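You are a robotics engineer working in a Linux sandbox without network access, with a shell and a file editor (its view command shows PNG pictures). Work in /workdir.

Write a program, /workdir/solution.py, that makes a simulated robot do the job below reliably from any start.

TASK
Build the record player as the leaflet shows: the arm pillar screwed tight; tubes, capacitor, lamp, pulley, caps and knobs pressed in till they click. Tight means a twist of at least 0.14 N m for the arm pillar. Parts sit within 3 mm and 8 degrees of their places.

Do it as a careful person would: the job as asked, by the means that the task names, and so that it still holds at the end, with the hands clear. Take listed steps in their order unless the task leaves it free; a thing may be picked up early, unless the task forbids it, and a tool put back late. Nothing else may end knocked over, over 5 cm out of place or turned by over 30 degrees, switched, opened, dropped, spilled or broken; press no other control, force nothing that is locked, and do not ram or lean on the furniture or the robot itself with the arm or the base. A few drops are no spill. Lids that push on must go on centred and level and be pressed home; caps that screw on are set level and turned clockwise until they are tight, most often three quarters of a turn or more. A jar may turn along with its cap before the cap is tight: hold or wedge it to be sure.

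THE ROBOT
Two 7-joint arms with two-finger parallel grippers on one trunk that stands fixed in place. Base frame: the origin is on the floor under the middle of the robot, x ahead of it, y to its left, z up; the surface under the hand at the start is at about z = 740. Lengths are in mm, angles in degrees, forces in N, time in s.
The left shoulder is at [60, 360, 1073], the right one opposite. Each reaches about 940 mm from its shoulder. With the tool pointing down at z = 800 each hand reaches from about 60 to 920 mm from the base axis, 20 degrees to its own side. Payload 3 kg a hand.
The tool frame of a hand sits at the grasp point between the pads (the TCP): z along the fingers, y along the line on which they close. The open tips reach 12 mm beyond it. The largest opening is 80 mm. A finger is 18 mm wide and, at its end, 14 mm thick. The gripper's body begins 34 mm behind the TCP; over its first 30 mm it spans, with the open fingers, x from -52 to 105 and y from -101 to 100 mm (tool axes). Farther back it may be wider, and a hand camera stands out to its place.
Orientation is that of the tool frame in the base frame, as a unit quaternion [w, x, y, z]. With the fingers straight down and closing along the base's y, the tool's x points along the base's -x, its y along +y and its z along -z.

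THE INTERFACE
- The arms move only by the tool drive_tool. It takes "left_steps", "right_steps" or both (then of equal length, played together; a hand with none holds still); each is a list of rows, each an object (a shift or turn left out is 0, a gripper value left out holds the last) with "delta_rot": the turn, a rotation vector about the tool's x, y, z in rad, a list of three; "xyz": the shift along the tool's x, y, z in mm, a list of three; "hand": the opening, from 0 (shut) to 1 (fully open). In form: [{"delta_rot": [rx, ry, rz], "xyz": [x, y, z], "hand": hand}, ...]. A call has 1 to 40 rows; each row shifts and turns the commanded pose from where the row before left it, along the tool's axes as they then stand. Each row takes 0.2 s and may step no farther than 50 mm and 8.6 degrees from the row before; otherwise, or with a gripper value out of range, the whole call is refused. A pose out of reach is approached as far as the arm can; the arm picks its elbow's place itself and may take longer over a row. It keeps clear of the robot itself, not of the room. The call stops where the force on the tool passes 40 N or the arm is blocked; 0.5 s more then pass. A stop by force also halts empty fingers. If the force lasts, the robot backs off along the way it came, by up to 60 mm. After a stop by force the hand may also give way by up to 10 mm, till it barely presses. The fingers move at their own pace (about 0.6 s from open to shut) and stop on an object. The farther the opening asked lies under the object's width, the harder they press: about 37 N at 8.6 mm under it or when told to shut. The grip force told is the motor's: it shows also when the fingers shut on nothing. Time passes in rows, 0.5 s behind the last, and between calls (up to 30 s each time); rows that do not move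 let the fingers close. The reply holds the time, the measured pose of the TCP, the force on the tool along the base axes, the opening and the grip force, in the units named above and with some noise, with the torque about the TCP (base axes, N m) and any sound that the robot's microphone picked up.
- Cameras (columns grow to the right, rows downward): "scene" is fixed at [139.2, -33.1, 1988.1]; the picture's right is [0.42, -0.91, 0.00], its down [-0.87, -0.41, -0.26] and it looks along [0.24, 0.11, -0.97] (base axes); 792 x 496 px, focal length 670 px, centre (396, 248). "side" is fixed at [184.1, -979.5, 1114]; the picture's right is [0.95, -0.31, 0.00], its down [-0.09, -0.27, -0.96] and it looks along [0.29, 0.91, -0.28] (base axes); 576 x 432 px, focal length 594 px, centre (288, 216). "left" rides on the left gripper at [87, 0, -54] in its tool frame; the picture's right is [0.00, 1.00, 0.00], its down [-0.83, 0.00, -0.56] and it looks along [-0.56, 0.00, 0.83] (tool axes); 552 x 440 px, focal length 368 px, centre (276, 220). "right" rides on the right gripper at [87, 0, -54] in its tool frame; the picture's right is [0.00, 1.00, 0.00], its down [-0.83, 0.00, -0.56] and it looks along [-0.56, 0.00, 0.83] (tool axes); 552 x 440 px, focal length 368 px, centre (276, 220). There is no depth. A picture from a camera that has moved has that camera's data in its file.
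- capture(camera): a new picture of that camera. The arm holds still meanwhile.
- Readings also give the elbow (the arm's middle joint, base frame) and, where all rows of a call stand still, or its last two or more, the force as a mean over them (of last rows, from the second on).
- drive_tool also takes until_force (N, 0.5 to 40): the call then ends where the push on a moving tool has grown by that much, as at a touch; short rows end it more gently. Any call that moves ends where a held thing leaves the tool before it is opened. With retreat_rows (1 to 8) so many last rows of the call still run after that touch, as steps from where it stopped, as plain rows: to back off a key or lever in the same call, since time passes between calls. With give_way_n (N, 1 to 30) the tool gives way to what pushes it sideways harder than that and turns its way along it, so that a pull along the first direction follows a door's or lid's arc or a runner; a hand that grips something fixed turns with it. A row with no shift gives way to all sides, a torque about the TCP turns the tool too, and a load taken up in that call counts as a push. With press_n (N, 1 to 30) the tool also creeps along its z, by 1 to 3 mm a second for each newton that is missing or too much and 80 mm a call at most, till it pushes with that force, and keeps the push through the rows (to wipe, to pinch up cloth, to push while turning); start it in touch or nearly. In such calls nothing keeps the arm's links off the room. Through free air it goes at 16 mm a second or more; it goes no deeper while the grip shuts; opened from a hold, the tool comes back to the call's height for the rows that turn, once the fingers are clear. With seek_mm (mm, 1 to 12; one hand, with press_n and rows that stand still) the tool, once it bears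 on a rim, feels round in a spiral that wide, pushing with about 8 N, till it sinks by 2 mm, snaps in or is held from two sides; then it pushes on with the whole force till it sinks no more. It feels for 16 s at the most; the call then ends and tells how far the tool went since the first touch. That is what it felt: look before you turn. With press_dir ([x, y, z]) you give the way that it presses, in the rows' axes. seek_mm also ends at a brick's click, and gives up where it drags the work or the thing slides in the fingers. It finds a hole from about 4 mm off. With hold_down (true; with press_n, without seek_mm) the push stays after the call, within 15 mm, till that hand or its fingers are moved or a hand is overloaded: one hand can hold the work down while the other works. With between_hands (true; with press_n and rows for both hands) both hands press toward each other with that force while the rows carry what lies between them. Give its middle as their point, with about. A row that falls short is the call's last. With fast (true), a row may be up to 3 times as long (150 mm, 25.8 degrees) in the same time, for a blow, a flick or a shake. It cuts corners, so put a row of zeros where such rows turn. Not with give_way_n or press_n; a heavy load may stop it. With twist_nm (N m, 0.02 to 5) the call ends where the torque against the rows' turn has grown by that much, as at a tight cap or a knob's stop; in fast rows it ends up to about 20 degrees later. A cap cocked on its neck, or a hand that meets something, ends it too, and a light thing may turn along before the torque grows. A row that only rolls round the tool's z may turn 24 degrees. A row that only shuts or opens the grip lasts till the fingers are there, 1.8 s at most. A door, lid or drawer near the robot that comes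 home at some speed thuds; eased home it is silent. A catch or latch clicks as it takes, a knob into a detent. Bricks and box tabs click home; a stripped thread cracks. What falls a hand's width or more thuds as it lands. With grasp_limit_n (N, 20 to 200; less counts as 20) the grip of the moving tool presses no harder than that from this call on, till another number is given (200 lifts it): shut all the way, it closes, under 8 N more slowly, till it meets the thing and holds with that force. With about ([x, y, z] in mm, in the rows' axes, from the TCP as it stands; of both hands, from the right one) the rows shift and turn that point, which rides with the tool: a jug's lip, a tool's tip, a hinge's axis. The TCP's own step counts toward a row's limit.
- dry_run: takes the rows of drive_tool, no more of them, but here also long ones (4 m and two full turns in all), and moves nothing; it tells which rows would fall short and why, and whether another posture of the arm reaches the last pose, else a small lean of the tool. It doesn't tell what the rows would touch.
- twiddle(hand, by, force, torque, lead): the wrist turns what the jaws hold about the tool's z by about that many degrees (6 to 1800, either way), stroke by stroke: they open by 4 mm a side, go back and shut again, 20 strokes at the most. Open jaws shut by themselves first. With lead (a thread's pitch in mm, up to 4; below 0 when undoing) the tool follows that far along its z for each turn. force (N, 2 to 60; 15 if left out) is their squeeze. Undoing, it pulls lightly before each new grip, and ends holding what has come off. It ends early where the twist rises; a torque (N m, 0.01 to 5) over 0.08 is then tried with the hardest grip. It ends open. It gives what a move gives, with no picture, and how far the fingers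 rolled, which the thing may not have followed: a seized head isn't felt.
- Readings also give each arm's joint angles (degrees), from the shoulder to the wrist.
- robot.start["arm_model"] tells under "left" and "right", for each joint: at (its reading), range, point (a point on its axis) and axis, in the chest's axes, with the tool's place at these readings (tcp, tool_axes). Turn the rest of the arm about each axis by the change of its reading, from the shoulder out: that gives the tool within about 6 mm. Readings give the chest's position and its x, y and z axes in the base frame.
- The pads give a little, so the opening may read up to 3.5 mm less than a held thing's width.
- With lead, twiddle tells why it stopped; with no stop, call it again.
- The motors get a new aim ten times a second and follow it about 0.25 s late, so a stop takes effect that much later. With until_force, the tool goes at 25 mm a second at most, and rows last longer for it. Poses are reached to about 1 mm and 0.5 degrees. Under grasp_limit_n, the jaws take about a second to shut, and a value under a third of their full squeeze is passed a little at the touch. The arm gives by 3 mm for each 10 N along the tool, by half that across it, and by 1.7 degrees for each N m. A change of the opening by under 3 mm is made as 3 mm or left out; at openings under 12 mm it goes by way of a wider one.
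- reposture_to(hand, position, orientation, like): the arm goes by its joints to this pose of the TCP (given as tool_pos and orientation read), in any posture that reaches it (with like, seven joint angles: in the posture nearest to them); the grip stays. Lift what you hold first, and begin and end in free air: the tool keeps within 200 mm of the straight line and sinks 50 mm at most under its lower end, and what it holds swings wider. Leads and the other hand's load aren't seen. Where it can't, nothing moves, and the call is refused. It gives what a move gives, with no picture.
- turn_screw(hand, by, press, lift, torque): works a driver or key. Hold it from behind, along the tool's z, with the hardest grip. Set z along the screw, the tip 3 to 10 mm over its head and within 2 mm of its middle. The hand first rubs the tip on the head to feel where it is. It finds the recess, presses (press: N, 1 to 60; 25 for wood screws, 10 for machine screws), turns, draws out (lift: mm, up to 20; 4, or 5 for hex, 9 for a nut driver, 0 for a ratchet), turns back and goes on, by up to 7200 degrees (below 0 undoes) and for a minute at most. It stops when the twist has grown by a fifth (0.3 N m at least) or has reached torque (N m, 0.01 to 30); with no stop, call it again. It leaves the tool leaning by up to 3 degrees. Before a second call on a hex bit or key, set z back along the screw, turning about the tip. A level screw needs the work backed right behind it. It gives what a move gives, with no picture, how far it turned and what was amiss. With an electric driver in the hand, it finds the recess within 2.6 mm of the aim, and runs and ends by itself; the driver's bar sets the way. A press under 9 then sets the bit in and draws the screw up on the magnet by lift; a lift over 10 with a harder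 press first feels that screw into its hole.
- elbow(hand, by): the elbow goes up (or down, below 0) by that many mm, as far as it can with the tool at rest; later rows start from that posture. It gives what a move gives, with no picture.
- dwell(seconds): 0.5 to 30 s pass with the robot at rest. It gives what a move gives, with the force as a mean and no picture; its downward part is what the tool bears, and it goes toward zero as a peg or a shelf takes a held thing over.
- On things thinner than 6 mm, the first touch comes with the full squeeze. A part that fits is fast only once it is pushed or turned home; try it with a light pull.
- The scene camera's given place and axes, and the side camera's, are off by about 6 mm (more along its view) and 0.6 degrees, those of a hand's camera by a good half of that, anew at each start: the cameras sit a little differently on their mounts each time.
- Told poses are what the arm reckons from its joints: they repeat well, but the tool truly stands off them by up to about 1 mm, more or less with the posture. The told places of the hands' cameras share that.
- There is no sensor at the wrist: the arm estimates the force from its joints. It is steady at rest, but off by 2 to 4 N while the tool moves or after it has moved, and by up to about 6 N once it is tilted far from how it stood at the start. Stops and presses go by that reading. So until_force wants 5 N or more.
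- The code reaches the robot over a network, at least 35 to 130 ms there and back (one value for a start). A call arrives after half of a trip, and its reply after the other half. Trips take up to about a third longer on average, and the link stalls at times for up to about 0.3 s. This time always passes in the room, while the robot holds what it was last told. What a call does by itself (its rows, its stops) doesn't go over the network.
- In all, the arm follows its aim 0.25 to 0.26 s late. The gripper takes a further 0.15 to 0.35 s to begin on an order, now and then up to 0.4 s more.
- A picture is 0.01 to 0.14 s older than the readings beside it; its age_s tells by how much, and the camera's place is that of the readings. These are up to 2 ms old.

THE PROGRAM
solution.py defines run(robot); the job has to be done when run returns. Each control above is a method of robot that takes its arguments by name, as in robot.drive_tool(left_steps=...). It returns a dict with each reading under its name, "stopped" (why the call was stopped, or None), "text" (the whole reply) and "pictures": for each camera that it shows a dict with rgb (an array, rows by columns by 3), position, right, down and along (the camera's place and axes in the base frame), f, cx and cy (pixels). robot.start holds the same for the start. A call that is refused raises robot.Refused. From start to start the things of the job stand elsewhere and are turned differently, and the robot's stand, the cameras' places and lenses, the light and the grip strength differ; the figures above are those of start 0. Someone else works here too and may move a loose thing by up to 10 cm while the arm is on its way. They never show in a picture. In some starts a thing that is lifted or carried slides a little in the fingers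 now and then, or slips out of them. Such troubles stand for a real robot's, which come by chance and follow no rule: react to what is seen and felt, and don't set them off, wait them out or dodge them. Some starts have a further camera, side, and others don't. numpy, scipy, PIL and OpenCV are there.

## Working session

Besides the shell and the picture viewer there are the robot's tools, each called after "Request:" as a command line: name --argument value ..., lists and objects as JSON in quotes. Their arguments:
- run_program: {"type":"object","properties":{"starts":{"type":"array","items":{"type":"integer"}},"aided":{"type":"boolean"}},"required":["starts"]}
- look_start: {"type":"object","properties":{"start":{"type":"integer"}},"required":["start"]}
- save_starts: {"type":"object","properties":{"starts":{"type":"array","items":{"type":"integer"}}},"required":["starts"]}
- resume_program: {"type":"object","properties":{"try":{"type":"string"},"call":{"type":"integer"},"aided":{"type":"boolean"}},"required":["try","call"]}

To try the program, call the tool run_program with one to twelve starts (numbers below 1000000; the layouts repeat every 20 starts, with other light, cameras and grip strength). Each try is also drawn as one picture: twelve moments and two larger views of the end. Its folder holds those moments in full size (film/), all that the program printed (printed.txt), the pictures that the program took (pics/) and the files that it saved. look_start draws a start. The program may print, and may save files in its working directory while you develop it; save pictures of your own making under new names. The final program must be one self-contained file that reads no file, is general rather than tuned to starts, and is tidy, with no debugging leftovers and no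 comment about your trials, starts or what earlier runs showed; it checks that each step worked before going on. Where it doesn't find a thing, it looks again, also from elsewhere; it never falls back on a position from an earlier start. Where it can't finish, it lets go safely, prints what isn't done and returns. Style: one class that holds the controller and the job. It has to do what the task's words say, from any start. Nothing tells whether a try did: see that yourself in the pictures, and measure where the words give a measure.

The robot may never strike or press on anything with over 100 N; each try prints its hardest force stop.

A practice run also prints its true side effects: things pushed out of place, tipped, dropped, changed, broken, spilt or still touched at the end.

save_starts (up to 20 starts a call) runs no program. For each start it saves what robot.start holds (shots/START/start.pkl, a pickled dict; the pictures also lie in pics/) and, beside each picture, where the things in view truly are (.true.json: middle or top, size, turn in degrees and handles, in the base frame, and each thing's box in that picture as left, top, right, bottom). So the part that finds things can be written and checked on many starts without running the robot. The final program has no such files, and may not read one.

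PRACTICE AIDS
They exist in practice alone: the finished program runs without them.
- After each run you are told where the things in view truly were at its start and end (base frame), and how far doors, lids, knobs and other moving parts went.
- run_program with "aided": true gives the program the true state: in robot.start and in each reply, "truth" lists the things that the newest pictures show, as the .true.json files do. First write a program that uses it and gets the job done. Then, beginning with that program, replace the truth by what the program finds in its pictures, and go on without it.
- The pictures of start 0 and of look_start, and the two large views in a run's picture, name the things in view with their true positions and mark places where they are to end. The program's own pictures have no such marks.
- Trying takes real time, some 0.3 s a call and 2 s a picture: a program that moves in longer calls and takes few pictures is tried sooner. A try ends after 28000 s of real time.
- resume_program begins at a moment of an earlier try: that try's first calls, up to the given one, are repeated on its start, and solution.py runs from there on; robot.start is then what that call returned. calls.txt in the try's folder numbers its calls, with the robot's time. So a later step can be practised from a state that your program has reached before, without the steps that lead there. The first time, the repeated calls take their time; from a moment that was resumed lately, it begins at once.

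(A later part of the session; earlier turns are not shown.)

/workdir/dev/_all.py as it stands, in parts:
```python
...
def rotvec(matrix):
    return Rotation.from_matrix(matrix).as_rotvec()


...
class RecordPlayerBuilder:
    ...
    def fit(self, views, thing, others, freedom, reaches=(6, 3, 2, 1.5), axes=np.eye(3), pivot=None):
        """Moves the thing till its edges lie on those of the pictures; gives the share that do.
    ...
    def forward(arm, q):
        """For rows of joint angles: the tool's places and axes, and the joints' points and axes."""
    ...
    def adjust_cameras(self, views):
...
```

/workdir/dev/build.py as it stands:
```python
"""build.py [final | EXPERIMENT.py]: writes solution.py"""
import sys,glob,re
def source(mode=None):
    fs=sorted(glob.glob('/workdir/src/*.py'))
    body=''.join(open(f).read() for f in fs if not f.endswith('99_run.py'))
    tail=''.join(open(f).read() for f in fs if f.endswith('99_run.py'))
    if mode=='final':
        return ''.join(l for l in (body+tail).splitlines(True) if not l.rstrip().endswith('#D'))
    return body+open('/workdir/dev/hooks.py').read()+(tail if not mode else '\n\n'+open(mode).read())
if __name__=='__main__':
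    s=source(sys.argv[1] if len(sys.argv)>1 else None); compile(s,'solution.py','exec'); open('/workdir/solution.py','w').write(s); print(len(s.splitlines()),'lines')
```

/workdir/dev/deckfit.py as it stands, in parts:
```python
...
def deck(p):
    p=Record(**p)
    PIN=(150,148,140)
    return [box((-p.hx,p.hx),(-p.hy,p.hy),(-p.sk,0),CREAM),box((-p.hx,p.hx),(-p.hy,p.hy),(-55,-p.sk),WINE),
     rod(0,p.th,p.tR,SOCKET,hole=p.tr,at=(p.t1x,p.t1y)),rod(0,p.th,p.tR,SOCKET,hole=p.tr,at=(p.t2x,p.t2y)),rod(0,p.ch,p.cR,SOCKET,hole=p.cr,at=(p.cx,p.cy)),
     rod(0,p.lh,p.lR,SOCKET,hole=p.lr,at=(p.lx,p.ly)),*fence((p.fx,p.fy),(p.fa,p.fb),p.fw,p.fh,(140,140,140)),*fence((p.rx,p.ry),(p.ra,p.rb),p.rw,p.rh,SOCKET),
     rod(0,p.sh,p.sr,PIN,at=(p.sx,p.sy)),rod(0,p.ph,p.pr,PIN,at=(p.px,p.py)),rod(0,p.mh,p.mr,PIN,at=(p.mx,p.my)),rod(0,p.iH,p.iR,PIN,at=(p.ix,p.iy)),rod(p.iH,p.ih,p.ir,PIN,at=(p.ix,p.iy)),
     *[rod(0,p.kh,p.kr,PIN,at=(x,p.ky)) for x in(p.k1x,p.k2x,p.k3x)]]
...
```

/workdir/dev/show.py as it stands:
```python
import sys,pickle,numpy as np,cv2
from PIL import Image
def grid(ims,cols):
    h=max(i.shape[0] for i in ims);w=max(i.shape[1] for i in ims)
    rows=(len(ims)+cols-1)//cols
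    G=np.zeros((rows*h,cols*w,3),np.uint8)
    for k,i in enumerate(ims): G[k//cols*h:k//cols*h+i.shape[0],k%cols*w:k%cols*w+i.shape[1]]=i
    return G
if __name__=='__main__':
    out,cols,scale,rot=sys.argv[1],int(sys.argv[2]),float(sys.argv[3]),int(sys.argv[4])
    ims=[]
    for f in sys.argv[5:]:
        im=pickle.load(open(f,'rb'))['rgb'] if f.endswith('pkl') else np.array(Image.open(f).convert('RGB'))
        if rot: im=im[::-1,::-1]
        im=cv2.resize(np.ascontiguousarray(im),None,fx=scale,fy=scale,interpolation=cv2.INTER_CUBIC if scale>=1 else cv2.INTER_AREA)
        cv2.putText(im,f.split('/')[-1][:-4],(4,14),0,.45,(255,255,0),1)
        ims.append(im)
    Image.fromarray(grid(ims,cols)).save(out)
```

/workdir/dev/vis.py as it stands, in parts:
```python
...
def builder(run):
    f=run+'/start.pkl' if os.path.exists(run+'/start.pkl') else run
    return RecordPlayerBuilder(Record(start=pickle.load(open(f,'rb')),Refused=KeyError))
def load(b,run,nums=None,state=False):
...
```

View /workdir/view/b.png

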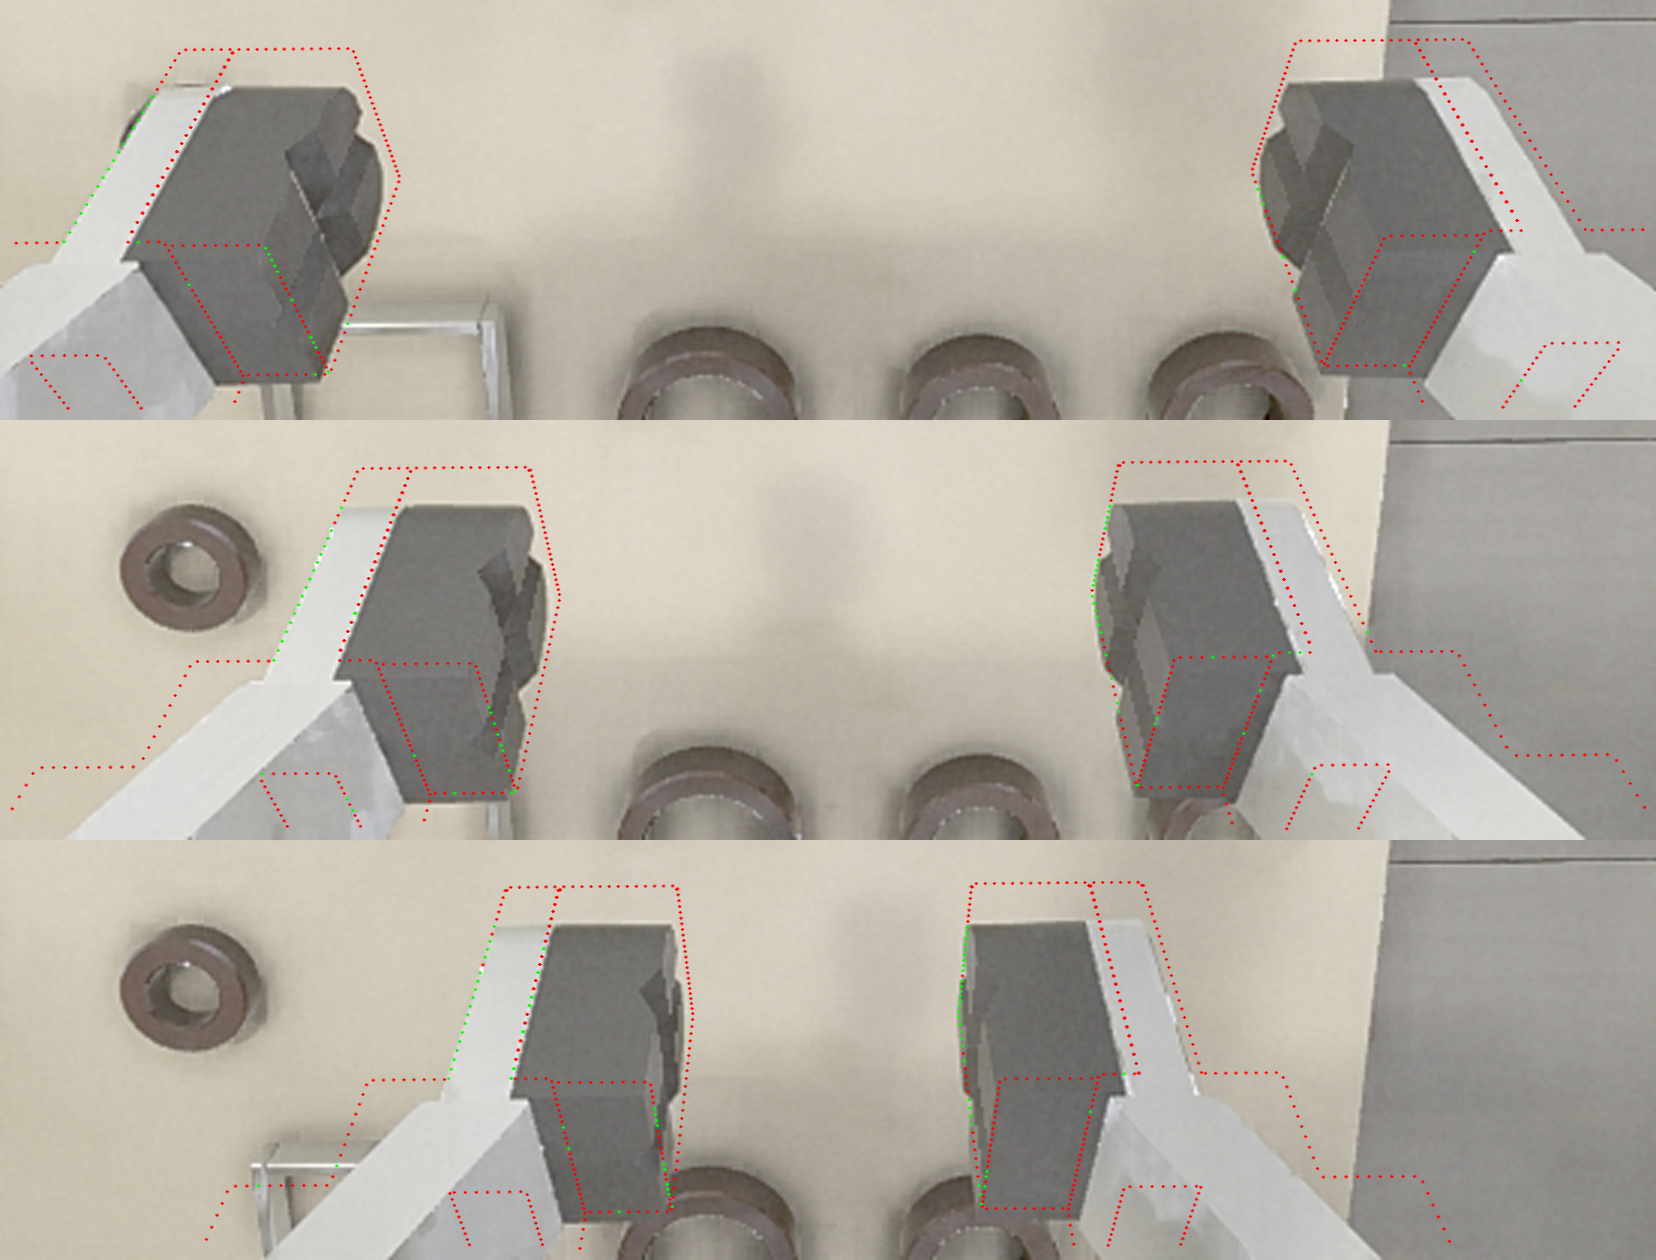

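```bash
cd /workdir && cat > dev/t.py <<'EOF'
from vis import *
r='runs/007_start0'; b=builder(r); F=load(b,r,range(19,25),True); W=load(b,r,range(9,19))
for it in range(3):
    print(b.adjust_cameras(W),b.deck.p,[np.r_[a.camera.error[:3],np.degrees(a.camera.error[3:])] for a in b.arms])
for w in W:
    d=Record(**vars(b.deck)); sh=b.fit([w],d,[],(2,2,2,1,1,1),(5,3,2,1.5)); print(w.arm.side,np.degrees(w.d['q']).round(),d.p-b.deck.p,np.degrees(rotvec(d.R@b.deck.R.T)),round(sh,2),w.d['age_s'] if 'age_s' in w.d else '',w.fingers.p-w.d['tool'][0])
print(w.d.keys(), w.d['right'], w.d['position'])
EOF
python3 dev/t.py; sed -n 30,50p runs/007_start0/calls.txt | cut -c1-200
```

```text
0.7502147273742789 [475.64  99.83 802.58] [array([ 1.03,  2.15,  4.22, -0.22, -0.03,  0.6 ]), array([-2.33,  3.56,  0.  , -0.26,  0.05,  0.21])]
0.7545627491370799 [475.62  99.85 802.5 ] [array([ 1.1 ,  2.1 ,  4.31, -0.23, -0.05,  0.69]), array([-2.42,  3.33, -0.04, -0.3 ,  0.07,  0.31])]
0.7580213384759354 [475.6   99.88 802.45] [array([ 1.14,  2.08,  4.36, -0.23, -0.06,  0.76]), array([-2.43,  3.18, -0.08, -0.33,  0.08,  0.38])]
left [ 21.  21.   1. 101.  12.  90.  19.] [0.25 0.09 0.16] [-0.08  0.03  0.02] 0.92 0.026 [-0.05 -0.09  0.11]
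left [ 30.  -0.  -0. 137.  14.  41. 100.] [ 0.24  0.13 -0.14] [-0.    0.11  0.01] 0.89 0.028 [ 0.4  -0.75 -0.16]
left [ 29.  -5.  -5. 143.  -1.  42. -56.] [-0.03 -0.2  -0.26] [ 0.02 -0.1   0.03] 0.9 0.026 [ 0.62  0.1  -0.22]
left [ 38.   7.   5. 131. -40.  59. -50.] [ 0.19  0.16 -0.01] [0.16 0.07 0.05] 0.83 0.038 [ 1.21 -0.01  0.22]
left [ 31.  -2.   0. 144.  -0.  39.  32.] [-0.11  0.13 -0.01] [ 0.11 -0.    0.01] 0.82 0.037 [-0.01  0.07 -0.02]
right [36. 41.  1. 71. 19. 96. 34.] [-0.39 -0.43 -0.35] [ 0.23 -0.04 -0.07] 0.91 0.043 [-0.55 -0.05 -0.18]
right [ 41.  12.   1. 121.  -1.  48. -37.] [0.22 2.01 0.31] [0.23 0.3  0.12] 0.89 0.021 [ 0.16  1.03 -0.1 ]
right [ 79.  24. -31. 107.  16.  53. 100.] [-1.75 -0.99 -0.13] [ 0.08 -0.36  0.12] 0.84 0.045 [-0.7  -0.21 -0.  ]
right [ 58.  31.  -1.  94. -31.  74. -49.] [-0.01  1.84 -0.08] [ 0.01  0.21 -0.04] 0.8 0.034 [0.27 0.8  0.21]
right [ 48.  17.  -0. 118.  -0.  46.  48.] [-0.06 -0.68  0.22] [ 0.41 -0.14  0.1 ] 0.84 0.04 [ 0.22 -0.22  0.03]
dict_keys(['position', 'right', 'down', 'along', 'f', 'cx', 'cy', 'age_s', 'rgb', 'cam', 'width', 'camera', 'tool', 'q', 'table', 'load', 'things', 'tag']) [-0.  1. -0.] [367.9  79.2 988.9]
30 36.1 s drive_tool
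31 36.1 s capture
32 37.9 s reposture_to
33 39.6 s reposture_to
34 40.6 s drive_tool
35 40.7 s capture
36 42.7 s reposture_to
37 44.7 s reposture_to
38 46.7 s reposture_to
39 47.7 s drive_tool
40 47.8 s capture
41 49.5 s reposture_to
42 50.5 s drive_tool
43 50.6 s capture
44 52.4 s reposture_to
45 54.1 s reposture_to
46 55.1 s drive_tool
47 55.1 s capture
48 57.6 s reposture_to
49 59.5 s reposture_to
50 62.2 s reposture_to
```

```bash
cd /workdir && cat > dev/t.py <<'EOF'
from vis import *
r='runs/007_start0'; b=builder(r); W=load(b,r)
np.set_printoptions(precision=3)
for a in b.arms: print(a.camera.p, a.camera.R.ravel())
for w in W:
    p,R=w.d['tool']; a=w.arm
    fp,fR=b.forward(a,w.d['q'][None])[:2]
    print(w.n,a.side[0],'cam in tool',(w.told_p-p)@R-a.camera.p,'rot',np.degrees(rotvec(R.T@w.fingers.R)),'fk-told',fp[0]-p,np.degrees(rotvec(R.T@fR[0])))
print(w.d['right'],w.d['along'])
EOF
python3 dev/t.py
```

```text
[ 86.001  -0.536 -53.799] [ 0.001 -0.828 -0.561  1.     0.     0.001 -0.001 -0.561  0.828]
[ 87.1   0.8 -54.7] [-0.001 -0.827 -0.562  1.    -0.    -0.    -0.    -0.562  0.827]
1 l cam in tool [ 0.168  0.2   -0.219] rot [0.034 0.013 0.025] fk-told [-0.162  0.292  0.115] [-0.029 -0.003 -0.049]
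2 l cam in tool [ 0.12  -0.024  0.501] rot [ 0.008 -0.079 -0.026] fk-told [-0.366 -0.132 -0.419] [-0.032  0.011 -0.077]
3 l cam in tool [-0.114  0.271  0.153] rot [ 0.047 -0.016  0.017] fk-told [ 0.103  0.75  -0.414] [-0.07   0.072 -0.055]
4 l cam in tool [-0.059  0.172 -0.194] rot [ 0.022 -0.034  0.026] fk-told [-0.064 -0.416  0.275] [-0.037 -0.025 -0.019]
5 r cam in tool [0.691 0.029 0.075] rot [ 0.047  0.052 -0.061] fk-told [-0.071  0.271  0.156] [ 0.054  0.024 -0.073]
6 r cam in tool [-0.1   -0.25   0.427] rot [ 0.023 -0.027  0.002] fk-told [0.243 0.197 0.068] [ 0.012 -0.023  0.035]
7 r cam in tool [-0.302 -0.146 -0.075] rot [ 0.018  0.094 -0.035] fk-told [0.053 0.278 0.608] [ 0.057  0.004 -0.026]
8 r cam in tool [ 0.195 -0.244  0.028] rot [-0.055  0.072 -0.013] fk-told [ 0.032 -0.166  0.028] [-0.089  0.055 -0.022]
9 l cam in tool [ 0.181 -0.064  0.057] rot [ 0.027 -0.079 -0.003] fk-told [-0.23  -0.19  -0.113] [-0.043 -0.062 -0.041]
10 l cam in tool [ 0.605 -0.475  0.231] rot [-0.016  0.029  0.043] fk-told [ 0.207  0.485 -0.329] [-0.024  0.068 -0.05 ]
11 l cam in tool [0.098 0.797 0.399] rot [ 0.087 -0.119  0.061] fk-told [-0.399 -0.002 -0.27 ] [ 0.043 -0.032 -0.   ]
12 l cam in tool [0.703 1.246 0.301] rot [ 0.147 -0.099  0.033] fk-told [ 0.529  0.306 -0.067] [ 0.09  -0.026 -0.029]
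13 l cam in tool [ 0.001  0.295 -0.003] rot [0.09  0.014 0.095] fk-told [-0.622 -0.05  -0.263] [0.006 0.097 0.082]
14 r cam in tool [ 0.276 -0.145  0.322] rot [ 0.011  0.089 -0.066] fk-told [ 0.002  0.456 -0.091] [-0.051  0.088 -0.097]
15 r cam in tool [-1.082 -0.119  0.042] rot [-0.032  0.039 -0.073] fk-told [-0.35   0.176 -0.312] [-0.018  0.083 -0.116]
16 r cam in tool [ 0.162 -0.675  0.001] rot [ 0.066  0.003 -0.016] fk-told [ 0.159 -0.558 -0.705] [ 0.093 -0.05   0.035]
17 r cam in tool [-0.312 -0.886 -0.443] rot [-0.089 -0.03  -0.107] fk-told [-0.689  0.241 -0.328] [-0.114  0.038 -0.088]
18 r cam in tool [-0.2   -0.309 -0.001] rot [-0.029 -0.021 -0.043] fk-told [ 0.172 -0.301  0.231] [-0.049 -0.071  0.024]
19 l cam in tool [-0.111  0.512  0.038] rot [0.121 0.045 0.079] fk-told [ 0.016 -0.444 -0.283] [0.076 0.07  0.023]
20 l cam in tool [-0.111  0.512  0.038] rot [0.121 0.045 0.079] fk-told [ 0.016 -0.444 -0.283] [0.076 0.07  0.023]
21 l cam in tool [-0.111  0.512  0.038] rot [0.126 0.045 0.082] fk-told [ 0.016 -0.444 -0.283] [0.076 0.07  0.023]
22 r cam in tool [ 0.12  -0.238  0.738] rot [0.008 0.004 0.042] fk-told [ 0.22  -0.315 -0.246] [-0.035  0.018  0.106]
23 r cam in tool [ 0.12  -0.138  0.738] rot [0.011 0.004 0.037] fk-told [ 0.22  -0.315 -0.246] [-0.035  0.018  0.106]
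24 r cam in tool [ 0.213 -0.237  0.776] rot [0.01  0.004 0.04 ] fk-told [ 0.22  -0.415 -0.246] [-0.035  0.018  0.106]
[-0.003  1.    -0.002] [ 0.213 -0.001 -0.977]
```

Request:
run_program --starts '[1,2,3,4,5,6,7,8,9,10]' --aided true

```text
start 1: the program ran to its end; ended at 121 s after 96 calls; force stops 0; side effects: none; picture: runs/008_start1/film.png
truly, at the start (base frame, mm): idler wheel middle [541.0, 312.0, 745.0], turned -7.0 degrees; platter bearing middle [399.0, 441.0, 750.0], turned -12.0 degrees; platter middle [696.0, 293.0, 760.0], turned 163.0 degrees; output transformer middle [463.0, -424.0, 760.0], turned 7.0 degrees; arm rest middle [680.0, -381.0, 762.0], turned -18.0 degrees; tone arm middle [591.0, -262.0, 753.0], turned -88.0 degrees; counterweight middle [518.0, -345.0, 747.0], turned 106.0 degrees; motor pulley middle [534.0, 175.0, 749.0], turned -142.0 degrees; spindle cap middle [510.0, 452.0, 748.0], turned -146.0 degrees; amplifier tube middle [399.0, 206.0, 755.0], turned -144.0 degrees; amplifier tube middle [391.0, -41.0, 755.0], turned 101.0 degrees; capacitor middle [673.0, -554.0, 756.0], turned 68.0 degrees; pilot lamp middle [504.0, -545.0, 749.0], turned 152.0 degrees; arm pillar middle [399.0, -116.0, 753.0], turned -9.0 degrees; pivot cap middle [433.0, -476.0, 748.0], turned 7.0 degrees; control knob middle [763.0, -328.0, 749.0], turned -60.0 degrees
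truly, at the end (base frame, mm): idler wheel middle [541.0, 312.0, 745.0], turned -7.0 degrees; platter bearing middle [399.0, 441.0, 750.0], turned -12.0 degrees; platter middle [696.0, 293.0, 760.0], turned 163.0 degrees; output transformer middle [463.0, -424.0, 760.0], turned 7.0 degrees; arm rest middle [680.0, -381.0, 762.0], turned -18.0 degrees; tone arm middle [591.0, -262.0, 753.0], turned -88.0 degrees; counterweight middle [518.0, -345.0, 747.0], turned 106.0 degrees; motor pulley middle [534.0, 175.0, 749.0], turned -142.0 degrees; spindle cap middle [510.0, 452.0, 748.0], turned -146.0 degrees; amplifier tube middle [399.0, 206.0, 755.0], turned -144.0 degrees; amplifier tube middle [391.0, -41.0, 755.0], turned 101.0 degrees; capacitor middle [673.0, -554.0, 756.0], turned 68.0 degrees; pilot lamp middle [504.0, -545.0, 749.0], turned 152.0 degrees; arm pillar middle [399.0, -116.0, 753.0], turned -9.0 degrees; pivot cap middle [433.0, -476.0, 748.0], turned 7.0 degrees; control knob middle [763.0, -328.0, 749.0], turned -60.0 degrees
[18] deck [574.84 -50.64 803.33] -0.24 10 [array([-2.09,  2.04,  4.87, -0.12, -0.06, -0.1 ]), array([-0.92,  1.76, -5.22, -0.04, -0.15,  0.26])] 70

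start 2: the program ran to its end; ended at 125 s after 96 calls; force stops 0; side effects: none; picture: runs/008_start2/film.png
truly, at the start (base frame, mm): idler wheel middle [362.0, 374.0, 745.0], turned 28.0 degrees; platter bearing middle [441.0, 338.0, 750.0], turned 77.0 degrees; platter middle [687.0, 493.0, 760.0], turned 67.0 degrees; output transformer middle [834.0, -166.0, 760.0], turned 136.0 degrees; arm rest middle [513.0, -264.0, 762.0], turned 127.0 degrees; tone arm middle [543.0, -138.0, 753.0], turned -89.0 degrees; counterweight middle [760.0, -257.0, 747.0], turned 76.0 degrees; motor pulley middle [455.0, 489.0, 749.0], turned -44.0 degrees; spindle cap middle [753.0, 139.0, 748.0], turned 50.0 degrees; amplifier tube middle [490.0, 415.0, 755.0], turned 133.0 degrees; amplifier tube middle [448.0, 614.0, 755.0], turned -95.0 degrees; capacitor middle [716.0, -147.0, 756.0], turned 127.0 degrees; pilot lamp middle [404.0, -186.0, 749.0], turned 96.0 degrees; arm pillar middle [351.0, -282.0, 753.0], turned 143.0 degrees; pivot cap middle [569.0, -196.0, 748.0], turned -164.0 degrees; control knob middle [722.0, -329.0, 749.0], turned -20.0 degrees
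truly, at the end (base frame, mm): idler wheel middle [362.0, 374.0, 745.0], turned 28.0 degrees; platter bearing middle [441.0, 338.0, 750.0], turned 77.0 degrees; platter middle [687.0, 493.0, 760.0], turned 67.0 degrees; output transformer middle [834.0, -166.0, 760.0], turned 136.0 degrees; arm rest middle [513.0, -264.0, 762.0], turned 127.0 degrees; tone arm middle [543.0, -138.0, 753.0], turned -89.0 degrees; counterweight middle [760.0, -257.0, 747.0], turned 76.0 degrees; motor pulley middle [455.0, 489.0, 749.0], turned -44.0 degrees; spindle cap middle [753.0, 139.0, 748.0], turned 50.0 degrees; amplifier tube middle [490.0, 415.0, 755.0], turned 133.0 degrees; amplifier tube middle [448.0, 614.0, 755.0], turned -95.0 degrees; capacitor middle [716.0, -147.0, 756.0], turned 127.0 degrees; pilot lamp middle [404.0, -186.0, 749.0], turned 96.0 degrees; arm pillar middle [351.0, -282.0, 753.0], turned 143.0 degrees; pivot cap middle [569.0, -196.0, 748.0], turned -164.0 degrees; control knob middle [722.0, -329.0, 749.0], turned -20.0 degrees
[18] deck [574.64 101.3  801.83] -0.01 10 [array([ 3.32,  1.07, -1.49,  0.06, -0.15,  0.08]), array([ 1.29, -2.27, -0.13,  0.39,  0.11, -0.18])] 71

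start 3: the program ran to its end; ended at 115 s after 91 calls; force stops 0; side effects: none; picture: runs/008_start3/film.png
truly, at the start (base frame, mm): idler wheel middle [405.0, 261.0, 745.0], turned 59.0 degrees; platter bearing middle [329.0, 173.0, 750.0], turned -87.0 degrees; platter middle [637.0, 330.0, 760.0], turned 158.0 degrees; output transformer middle [366.0, -322.0, 760.0], turned -125.0 degrees; arm rest middle [316.0, -186.0, 762.0], turned -177.0 degrees; tone arm middle [502.0, -251.0, 753.0], turned 94.0 degrees; counterweight middle [542.0, -480.0, 747.0], turned 43.0 degrees; motor pulley middle [464.0, 354.0, 749.0], turned -56.0 degrees; spindle cap middle [309.0, -109.0, 748.0], turned 16.0 degrees; amplifier tube middle [301.0, 366.0, 755.0], turned -122.0 degrees; amplifier tube middle [439.0, 468.0, 755.0], turned -53.0 degrees; capacitor middle [411.0, -407.0, 756.0], turned -13.0 degrees; pilot lamp middle [406.0, -456.0, 749.0], turned -14.0 degrees; arm pillar middle [596.0, -313.0, 753.0], turned -174.0 degrees; pivot cap middle [485.0, -457.0, 748.0], turned 72.0 degrees; control knob middle [682.0, -352.0, 749.0], turned -152.0 degrees
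truly, at the end (base frame, mm): idler wheel middle [405.0, 261.0, 745.0], turned 59.0 degrees; platter bearing middle [329.0, 173.0, 750.0], turned -87.0 degrees; platter middle [637.0, 330.0, 760.0], turned 158.0 degrees; output transformer middle [366.0, -322.0, 760.0], turned -125.0 degrees; arm rest middle [316.0, -186.0, 762.0], turned -177.0 degrees; tone arm middle [502.0, -251.0, 753.0], turned 94.0 degrees; counterweight middle [542.0, -480.0, 747.0], turned 43.0 degrees; motor pulley middle [464.0, 354.0, 749.0], turned -56.0 degrees; spindle cap middle [309.0, -109.0, 748.0], turned 16.0 degrees; amplifier tube middle [301.0, 366.0, 755.0], turned -122.0 degrees; amplifier tube middle [439.0, 468.0, 755.0], turned -53.0 degrees; capacitor middle [411.0, -407.0, 756.0], turned -13.0 degrees; pilot lamp middle [406.0, -456.0, 749.0], turned -14.0 degrees; arm pillar middle [596.0, -313.0, 753.0], turned -174.0 degrees; pivot cap middle [485.0, -457.0, 748.0], turned 72.0 degrees; control knob middle [682.0, -352.0, 749.0], turned -152.0 degrees
[18] deck [473.97 -51.24 801.66] -0.3 10 [array([-2.91,  1.31,  1.8 , -0.09,  0.08,  0.2 ]), array([ 1.04,  1.21,  0.76, -0.28,  0.  ,  0.22])] 69

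start 4: the program ran to its end; ended at 121 s after 97 calls; force stops 0; side effects: none; picture: runs/008_start4/film.png
truly, at the start (base frame, mm): idler wheel middle [458.0, 342.0, 745.0], turned -131.0 degrees; platter bearing middle [469.0, 499.0, 750.0], turned -161.0 degrees; platter middle [812.0, 427.0, 760.0], turned -149.0 degrees; output transformer middle [689.0, -426.0, 760.0], turned -71.0 degrees; arm rest middle [449.0, 7.0, 762.0], turned 21.0 degrees; tone arm middle [568.0, -272.0, 753.0], turned -90.0 degrees; counterweight middle [474.0, -187.0, 747.0], turned -50.0 degrees; motor pulley middle [449.0, 403.0, 749.0], turned -87.0 degrees; spindle cap middle [646.0, 385.0, 748.0], turned 47.0 degrees; amplifier tube middle [453.0, 183.0, 755.0], turned 37.0 degrees; amplifier tube middle [626.0, 278.0, 755.0], turned -153.0 degrees; capacitor middle [599.0, -482.0, 756.0], turned 149.0 degrees; pilot lamp middle [480.0, -353.0, 749.0], turned 117.0 degrees; arm pillar middle [677.0, -353.0, 753.0], turned -131.0 degrees; pivot cap middle [847.0, -237.0, 748.0], turned 35.0 degrees; control knob middle [792.0, -278.0, 749.0], turned 36.0 degrees
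truly, at the end (base frame, mm): idler wheel middle [458.0, 342.0, 745.0], turned -131.0 degrees; platter bearing middle [469.0, 499.0, 750.0], turned -161.0 degrees; platter middle [812.0, 427.0, 760.0], turned -149.0 degrees; output transformer middle [689.0, -426.0, 760.0], turned -71.0 degrees; arm rest middle [449.0, 7.0, 762.0], turned 21.0 degrees; tone arm middle [568.0, -272.0, 753.0], turned -90.0 degrees; counterweight middle [474.0, -187.0, 747.0], turned -50.0 degrees; motor pulley middle [449.0, 403.0, 749.0], turned -87.0 degrees; spindle cap middle [646.0, 385.0, 748.0], turned 47.0 degrees; amplifier tube middle [453.0, 183.0, 755.0], turned 37.0 degrees; amplifier tube middle [626.0, 278.0, 755.0], turned -153.0 degrees; capacitor middle [599.0, -482.0, 756.0], turned 149.0 degrees; pilot lamp middle [480.0, -353.0, 749.0], turned 117.0 degrees; arm pillar middle [677.0, -353.0, 753.0], turned -131.0 degrees; pivot cap middle [847.0, -237.0, 748.0], turned 35.0 degrees; control knob middle [792.0, -278.0, 749.0], turned 36.0 degrees
[18] deck [625.02  50.04 802.29] -0.2 10 [array([-2.58, -0.51,  0.61,  0.12,  0.14,  0.63]), array([-0.96,  3.29,  5.27, -0.23, -0.  ,  0.17])] 69

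start 5: the program ran to its end; ended at 129 s after 102 calls; force stops 0; side effects: none; picture: runs/008_start5/film.png
truly, at the start (base frame, mm): idler wheel middle [578.0, 334.0, 745.0], turned 40.0 degrees; platter bearing middle [528.0, 405.0, 750.0], turned 74.0 degrees; platter middle [681.0, 511.0, 760.0], turned 112.0 degrees; output transformer middle [610.0, -351.0, 760.0], turned 52.0 degrees; arm rest middle [381.0, -7.0, 762.0], turned 97.0 degrees; tone arm middle [572.0, -107.0, 753.0], turned -86.0 degrees; counterweight middle [513.0, -195.0, 747.0], turned 14.0 degrees; motor pulley middle [373.0, 533.0, 749.0], turned -52.0 degrees; spindle cap middle [388.0, 173.0, 748.0], turned 69.0 degrees; amplifier tube middle [393.0, 286.0, 755.0], turned 68.0 degrees; amplifier tube middle [467.0, 481.0, 755.0], turned -168.0 degrees; capacitor middle [618.0, -220.0, 756.0], turned -148.0 degrees; pilot lamp middle [382.0, -84.0, 749.0], turned -48.0 degrees; arm pillar middle [495.0, -387.0, 753.0], turned 57.0 degrees; pivot cap middle [421.0, -276.0, 748.0], turned 62.0 degrees; control knob middle [690.0, -199.0, 749.0], turned 83.0 degrees
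truly, at the end (base frame, mm): idler wheel middle [578.0, 334.0, 745.0], turned 40.0 degrees; platter bearing middle [528.0, 405.0, 750.0], turned 74.0 degrees; platter middle [681.0, 511.0, 760.0], turned 112.0 degrees; output transformer middle [610.0, -351.0, 760.0], turned 52.0 degrees; arm rest middle [381.0, -7.0, 762.0], turned 97.0 degrees; tone arm middle [572.0, -107.0, 753.0], turned -86.0 degrees; counterweight middle [513.0, -195.0, 747.0], turned 14.0 degrees; motor pulley middle [373.0, 533.0, 749.0], turned -52.0 degrees; spindle cap middle [388.0, 173.0, 748.0], turned 69.0 degrees; amplifier tube middle [393.0, 286.0, 755.0], turned 68.0 degrees; amplifier tube middle [467.0, 481.0, 755.0], turned -168.0 degrees; capacitor middle [618.0, -220.0, 756.0], turned -148.0 degrees; pilot lamp middle [382.0, -84.0, 749.0], turned -48.0 degrees; arm pillar middle [495.0, -387.0, 753.0], turned 57.0 degrees; pivot cap middle [421.0, -276.0, 748.0], turned 62.0 degrees; control knob middle [690.0, -199.0, 749.0], turned 83.0 degrees
[18] deck [574.29 100.79 801.62] 0.18 10 [array([ 0.4 ,  2.24,  0.23, -0.21,  0.1 , -0.22]), array([ 0.03, -0.25,  3.1 ,  0.05, -0.21,  0.19])] 74

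start 6: the program ran to its end; ended at 119 s after 94 calls; force stops 0; side effects: none; picture: runs/008_start6/film.png
truly, at the start (base frame, mm): idler wheel middle [432.0, 309.0, 745.0], turned 166.0 degrees; platter bearing middle [321.0, 301.0, 750.0], turned -179.0 degrees; platter middle [589.0, 502.0, 760.0], turned 83.0 degrees; output transformer middle [529.0, -371.0, 760.0], turned 81.0 degrees; arm rest middle [725.0, -159.0, 762.0], turned -70.0 degrees; tone arm middle [435.0, -206.0, 753.0], turned -92.0 degrees; counterweight middle [522.0, -436.0, 747.0], turned 158.0 degrees; motor pulley middle [559.0, 297.0, 749.0], turned 11.0 degrees; spindle cap middle [561.0, 356.0, 748.0], turned 52.0 degrees; amplifier tube middle [418.0, 515.0, 755.0], turned 136.0 degrees; amplifier tube middle [337.0, 160.0, 755.0], turned 176.0 degrees; capacitor middle [698.0, -255.0, 756.0], turned -165.0 degrees; pilot lamp middle [363.0, -346.0, 749.0], turned 89.0 degrees; arm pillar middle [778.0, -224.0, 753.0], turned 60.0 degrees; pivot cap middle [365.0, -78.0, 748.0], turned -114.0 degrees; control knob middle [362.0, 13.0, 749.0], turned -151.0 degrees
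truly, at the end (base frame, mm): idler wheel middle [432.0, 309.0, 745.0], turned 166.0 degrees; platter bearing middle [321.0, 301.0, 750.0], turned -179.0 degrees; platter middle [589.0, 502.0, 760.0], turned 83.0 degrees; output transformer middle [529.0, -371.0, 760.0], turned 81.0 degrees; arm rest middle [725.0, -159.0, 762.0], turned -70.0 degrees; tone arm middle [435.0, -206.0, 753.0], turned -92.0 degrees; counterweight middle [522.0, -436.0, 747.0], turned 158.0 degrees; motor pulley middle [559.0, 297.0, 749.0], turned 11.0 degrees; spindle cap middle [561.0, 356.0, 748.0], turned 52.0 degrees; amplifier tube middle [418.0, 515.0, 755.0], turned 136.0 degrees; amplifier tube middle [337.0, 160.0, 755.0], turned 176.0 degrees; capacitor middle [698.0, -255.0, 756.0], turned -165.0 degrees; pilot lamp middle [363.0, -346.0, 749.0], turned 89.0 degrees; arm pillar middle [778.0, -224.0, 753.0], turned 60.0 degrees; pivot cap middle [365.0, -78.0, 748.0], turned -114.0 degrees; control knob middle [362.0, 13.0, 749.0], turned -151.0 degrees
[18] deck [524.88  50.4  802.4 ] -0.14 10 [array([-1.17,  2.44,  5.6 ,  0.29,  0.15,  0.17]), array([-2.87,  1.95,  4.71, -0.14, -0.06,  0.12])] 67

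start 7: the program ran to its end; ended at 118 s after 92 calls; force stops 0; side effects: none; picture: runs/008_start7/film.png
truly, at the start (base frame, mm): idler wheel middle [295.0, 194.0, 745.0], turned -179.0 degrees; platter bearing middle [285.0, 245.0, 750.0], turned -25.0 degrees; platter middle [548.0, 283.0, 760.0], turned -93.0 degrees; output transformer middle [281.0, -92.0, 760.0], turned 11.0 degrees; arm rest middle [567.0, -371.0, 762.0], turned 47.0 degrees; tone arm middle [500.0, -213.0, 753.0], turned -97.0 degrees; counterweight middle [477.0, -503.0, 747.0], turned 46.0 degrees; motor pulley middle [310.0, 139.0, 749.0], turned -36.0 degrees; spindle cap middle [421.0, 422.0, 748.0], turned -50.0 degrees; amplifier tube middle [378.0, 237.0, 755.0], turned 153.0 degrees; amplifier tube middle [256.0, 318.0, 755.0], turned 12.0 degrees; capacitor middle [406.0, -438.0, 756.0], turned 43.0 degrees; pilot lamp middle [484.0, -415.0, 749.0], turned -73.0 degrees; arm pillar middle [429.0, -306.0, 753.0], turned -157.0 degrees; pivot cap middle [632.0, -288.0, 748.0], turned 148.0 degrees; control knob middle [270.0, -1.0, 749.0], turned 84.0 degrees
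truly, at the end (base frame, mm): idler wheel middle [295.0, 194.0, 745.0], turned -179.0 degrees; platter bearing middle [285.0, 245.0, 750.0], turned -25.0 degrees; platter middle [548.0, 283.0, 760.0], turned -93.0 degrees; output transformer middle [281.0, -92.0, 760.0], turned 11.0 degrees; arm rest middle [567.0, -371.0, 762.0], turned 47.0 degrees; tone arm middle [500.0, -213.0, 753.0], turned -97.0 degrees; counterweight middle [477.0, -503.0, 747.0], turned 46.0 degrees; motor pulley middle [310.0, 139.0, 749.0], turned -36.0 degrees; spindle cap middle [421.0, 422.0, 748.0], turned -50.0 degrees; amplifier tube middle [378.0, 237.0, 755.0], turned 153.0 degrees; amplifier tube middle [256.0, 318.0, 755.0], turned 12.0 degrees; capacitor middle [406.0, -438.0, 756.0], turned 43.0 degrees; pilot lamp middle [484.0, -415.0, 749.0], turned -73.0 degrees; arm pillar middle [429.0, -306.0, 753.0], turned -157.0 degrees; pivot cap middle [632.0, -288.0, 748.0], turned 148.0 degrees; control knob middle [270.0, -1.0, 749.0], turned 84.0 degrees
[18] deck [474.     0.55 802.  ] -0.1 10 [array([ 0.42, -2.68, -2.93, -0.09,  0.01, -0.01]), array([ 0.99,  1.66, -1.18, -0.07, -0.05,  0.28])] 71

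start 8: the program ran to its end; ended at 122 s after 94 calls; force stops 0; side effects: none; picture: runs/008_start8/film.png
truly, at the start (base frame, mm): idler wheel middle [410.0, 283.0, 745.0], turned -57.0 degrees; platter bearing middle [458.0, 514.0, 750.0], turned 75.0 degrees; platter middle [677.0, 297.0, 760.0], turned -86.0 degrees; output transformer middle [676.0, -425.0, 760.0], turned -103.0 degrees; arm rest middle [547.0, -285.0, 762.0], turned -67.0 degrees; tone arm middle [542.0, -218.0, 753.0], turned -98.0 degrees; counterweight middle [535.0, -336.0, 747.0], turned -175.0 degrees; motor pulley middle [431.0, 424.0, 749.0], turned 174.0 degrees; spindle cap middle [487.0, 314.0, 748.0], turned -167.0 degrees; amplifier tube middle [346.0, 408.0, 754.0], turned -97.0 degrees; amplifier tube middle [546.0, 320.0, 755.0], turned -94.0 degrees; capacitor middle [839.0, -424.0, 756.0], turned 109.0 degrees; pilot lamp middle [490.0, -513.0, 749.0], turned -67.0 degrees; arm pillar middle [701.0, -221.0, 753.0], turned -89.0 degrees; pivot cap middle [498.0, -445.0, 748.0], turned -174.0 degrees; control knob middle [401.0, 44.0, 749.0], turned -20.0 degrees
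truly, at the end (base frame, mm): idler wheel middle [410.0, 283.0, 745.0], turned -57.0 degrees; platter bearing middle [458.0, 514.0, 750.0], turned 75.0 degrees; platter middle [677.0, 297.0, 760.0], turned -86.0 degrees; output transformer middle [676.0, -425.0, 760.0], turned -103.0 degrees; arm rest middle [547.0, -285.0, 762.0], turned -67.0 degrees; tone arm middle [542.0, -218.0, 753.0], turned -98.0 degrees; counterweight middle [535.0, -336.0, 747.0], turned -175.0 degrees; motor pulley middle [431.0, 424.0, 749.0], turned 174.0 degrees; spindle cap middle [487.0, 314.0, 748.0], turned -167.0 degrees; amplifier tube middle [346.0, 408.0, 754.0], turned -97.0 degrees; amplifier tube middle [546.0, 320.0, 755.0], turned -94.0 degrees; capacitor middle [839.0, -424.0, 756.0], turned 109.0 degrees; pilot lamp middle [490.0, -513.0, 749.0], turned -67.0 degrees; arm pillar middle [701.0, -221.0, 753.0], turned -89.0 degrees; pivot cap middle [498.0, -445.0, 748.0], turned -174.0 degrees; control knob middle [401.0, 44.0, 749.0], turned -20.0 degrees
[18] deck [574.95   0.16 801.86] 0.01 10 [array([-3.1 , -1.29, -4.35, -0.12,  0.03,  0.26]), array([-0.81,  0.21,  0.57, -0.17, -0.04,  0.45])] 75

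start 9: the program ran to its end; ended at 128 s after 98 calls; force stops 0; side effects: none; picture: runs/008_start9/film.png
truly, at the start (base frame, mm): idler wheel middle [564.0, 187.0, 745.0], turned -140.0 degrees; platter bearing middle [586.0, 317.0, 750.0], turned 22.0 degrees; platter middle [801.0, 296.0, 760.0], turned -172.0 degrees; output transformer middle [727.0, -379.0, 760.0], turned 138.0 degrees; arm rest middle [460.0, -351.0, 762.0], turned 139.0 degrees; tone arm middle [782.0, -293.0, 753.0], turned -91.0 degrees; counterweight middle [629.0, -271.0, 747.0], turned 155.0 degrees; motor pulley middle [576.0, 398.0, 749.0], turned -173.0 degrees; spindle cap middle [485.0, 271.0, 748.0], turned -44.0 degrees; amplifier tube middle [491.0, 104.0, 755.0], turned 139.0 degrees; amplifier tube middle [652.0, 408.0, 755.0], turned -125.0 degrees; capacitor middle [803.0, -428.0, 756.0], turned -86.0 degrees; pilot lamp middle [623.0, -362.0, 749.0], turned -15.0 degrees; arm pillar middle [864.0, -492.0, 753.0], turned 141.0 degrees; pivot cap middle [500.0, -174.0, 748.0], turned -125.0 degrees; control knob middle [527.0, -299.0, 749.0], turned 61.0 degrees
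truly, at the end (base frame, mm): idler wheel middle [564.0, 187.0, 745.0], turned -140.0 degrees; platter bearing middle [586.0, 317.0, 750.0], turned 22.0 degrees; platter middle [801.0, 296.0, 760.0], turned -172.0 degrees; output transformer middle [727.0, -379.0, 760.0], turned 138.0 degrees; arm rest middle [460.0, -351.0, 762.0], turned 139.0 degrees; tone arm middle [782.0, -293.0, 753.0], turned -91.0 degrees; counterweight middle [629.0, -271.0, 747.0], turned 155.0 degrees; motor pulley middle [576.0, 398.0, 749.0], turned -173.0 degrees; spindle cap middle [485.0, 271.0, 748.0], turned -44.0 degrees; amplifier tube middle [491.0, 104.0, 755.0], turned 139.0 degrees; amplifier tube middle [652.0, 408.0, 755.0], turned -125.0 degrees; capacitor middle [803.0, -428.0, 756.0], turned -86.0 degrees; pilot lamp middle [623.0, -362.0, 749.0], turned -15.0 degrees; arm pillar middle [864.0, -492.0, 753.0], turned 141.0 degrees; pivot cap middle [500.0, -174.0, 748.0], turned -125.0 degrees; control knob middle [527.0, -299.0, 749.0], turned 61.0 degrees
[18] deck [675.26 -50.6  802.58] 0.01 10 [array([ 1.54, -1.22, -1.17,  0.33, -0.11,  0.02]), array([-4.12,  0.95, -1.2 , -0.03, -0.17,  0.2 ])] 68

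start 10: the program ran to its end; ended at 123 s after 98 calls; force stops 0; side effects: none; picture: runs/008_start10/film.png
truly, at the start (base frame, mm): idler wheel middle [549.0, 189.0, 745.0], turned -90.0 degrees; platter bearing middle [477.0, 111.0, 750.0], turned -156.0 degrees; platter middle [748.0, 372.0, 760.0], turned -74.0 degrees; output transformer middle [841.0, -409.0, 760.0], turned -79.0 degrees; arm rest middle [734.0, -454.0, 762.0], turned 31.0 degrees; tone arm middle [773.0, -326.0, 753.0], turned 98.0 degrees; counterweight middle [729.0, -249.0, 747.0], turned 5.0 degrees; motor pulley middle [547.0, 441.0, 749.0], turned -121.0 degrees; spindle cap middle [854.0, 137.0, 748.0], turned -111.0 degrees; amplifier tube middle [475.0, 36.0, 755.0], turned 92.0 degrees; amplifier tube middle [545.0, 352.0, 755.0], turned 57.0 degrees; capacitor middle [503.0, -453.0, 756.0], turned 143.0 degrees; pilot lamp middle [859.0, -80.0, 749.0], turned 49.0 degrees; arm pillar middle [492.0, -165.0, 753.0], turned 51.0 degrees; pivot cap middle [809.0, -249.0, 748.0], turned 175.0 degrees; control knob middle [713.0, -532.0, 749.0], turned -119.0 degrees
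truly, at the end (base frame, mm): idler wheel middle [549.0, 189.0, 745.0], turned -90.0 degrees; platter bearing middle [477.0, 111.0, 750.0], turned -156.0 degrees; platter middle [748.0, 372.0, 760.0], turned -74.0 degrees; output transformer middle [841.0, -409.0, 760.0], turned -79.0 degrees; arm rest middle [734.0, -454.0, 762.0], turned 31.0 degrees; tone arm middle [773.0, -326.0, 753.0], turned 98.0 degrees; counterweight middle [729.0, -249.0, 747.0], turned 5.0 degrees; motor pulley middle [547.0, 441.0, 749.0], turned -121.0 degrees; spindle cap middle [854.0, 137.0, 748.0], turned -111.0 degrees; amplifier tube middle [475.0, 36.0, 755.0], turned 92.0 degrees; amplifier tube middle [545.0, 352.0, 755.0], turned 57.0 degrees; capacitor middle [503.0, -453.0, 756.0], turned 143.0 degrees; pilot lamp middle [859.0, -80.0, 749.0], turned 49.0 degrees; arm pillar middle [492.0, -165.0, 753.0], turned 51.0 degrees; pivot cap middle [809.0, -249.0, 748.0], turned 175.0 degrees; control knob middle [713.0, -532.0, 749.0], turned -119.0 degrees
[18] deck [672.15 -46.97 800.59] -0.04 10 [array([-1.45, -2.56,  4.66, -0.05,  0.04, -0.19]), array([-1.92,  3.12,  2.1 , -0.24, -0.33,  0.04])] 70
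```

```bash
cd /workdir && ln -s 007_start0 runs/008_start0; cat > dev/t.py <<'EOF'
from vis import *
out=[]
for s in range(11):
    r=f'runs/008_start{s}'; b=builder(r); F=load(b,r,[19,22],True); W=load(b,r,range(9,19))
    true=np.r_[np.round((b.deck.p[0]-25)/50)*50+25,np.round(b.deck.p[1]/50)*50,802]
    for w in W:
        d=Record(**vars(b.deck)); sh=b.fit([w],d,[],(4,4,4,1,1,1),(10,7,5,3,2,1.5)); sh=b.fit([w],d,[],(4,4,4,1,1,1),(2,1.5,1.5))
        fp,fR=b.forward(w.arm,w.d['q'][None])[:2]
        out.append(dict(s=s,h=w.arm.side,sh=sh,p=true+(w.p-d.p)@d.R,R=d.R.T@w.R,cam=(w.told_p,w.told_R),tool=w.d['tool'],fk=(fp[0],fR[0]),true=true,n=w.n))
pickle.dump(out,open('/tmp/pnp.pkl','wb'))
EOF
python3 dev/t.py; cat > dev/t2.py <<'EOF'
from vis import *
out=pickle.load(open('/tmp/pnp.pkl','rb'))
print('low share',[(o['s'],o['n'],round(o['sh'],2)) for o in out if o['sh']<.7])
res={k:[] for k in('cam','tool','fk','mix')}
for s in range(11):
  for h in('left','right'):
    O=[o for o in out if o['s']==s and o['h']==h and o['sh']>.7]
    E={}
    for k in('cam','tool','fk'):
        rot=Rotation.from_matrix([o[k][1].T@o['R'] for o in O]); m=rot.mean()
        er=np.degrees((m.inv()*rot).as_rotvec())
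        # compare at the deck point, to be free of the PnP's tilt noise
        P=[]
        for o in O:
            loc=(o['true']-o['p'])@o['R']; P.append(o['true']-o[k][0]-o[k][1]@m.as_matrix()@loc)
        A=np.vstack([o[k][1] for o in O]); x=np.linalg.lstsq(A,np.concatenate(P),rcond=None)[0]
        E[k]=np.c_[(np.concatenate(P)-A@x).reshape(-1,3),er]; res[k].append(E[k])
    res['mix'].append((E['cam']+E['tool']+E['fk'])/3)
for k in res: e=np.vstack(res[k]); print(k,e.std(0),np.abs(e).max(0))
EOF
python3 dev/t2.py
```

```text
low share []
cam [0.57 0.6  0.2  0.09 0.09 0.04] [1.63 1.73 0.6  0.42 0.33 0.1 ]
tool [0.3  0.42 0.15 0.08 0.08 0.06] [1.04 1.19 0.63 0.27 0.34 0.16]
fk [0.49 0.58 0.35 0.07 0.08 0.06] [1.85 1.74 1.07 0.29 0.29 0.18]
mix [0.36 0.45 0.17 0.08 0.08 0.05] [1.31 1.34 0.59 0.33 0.32 0.13]
```

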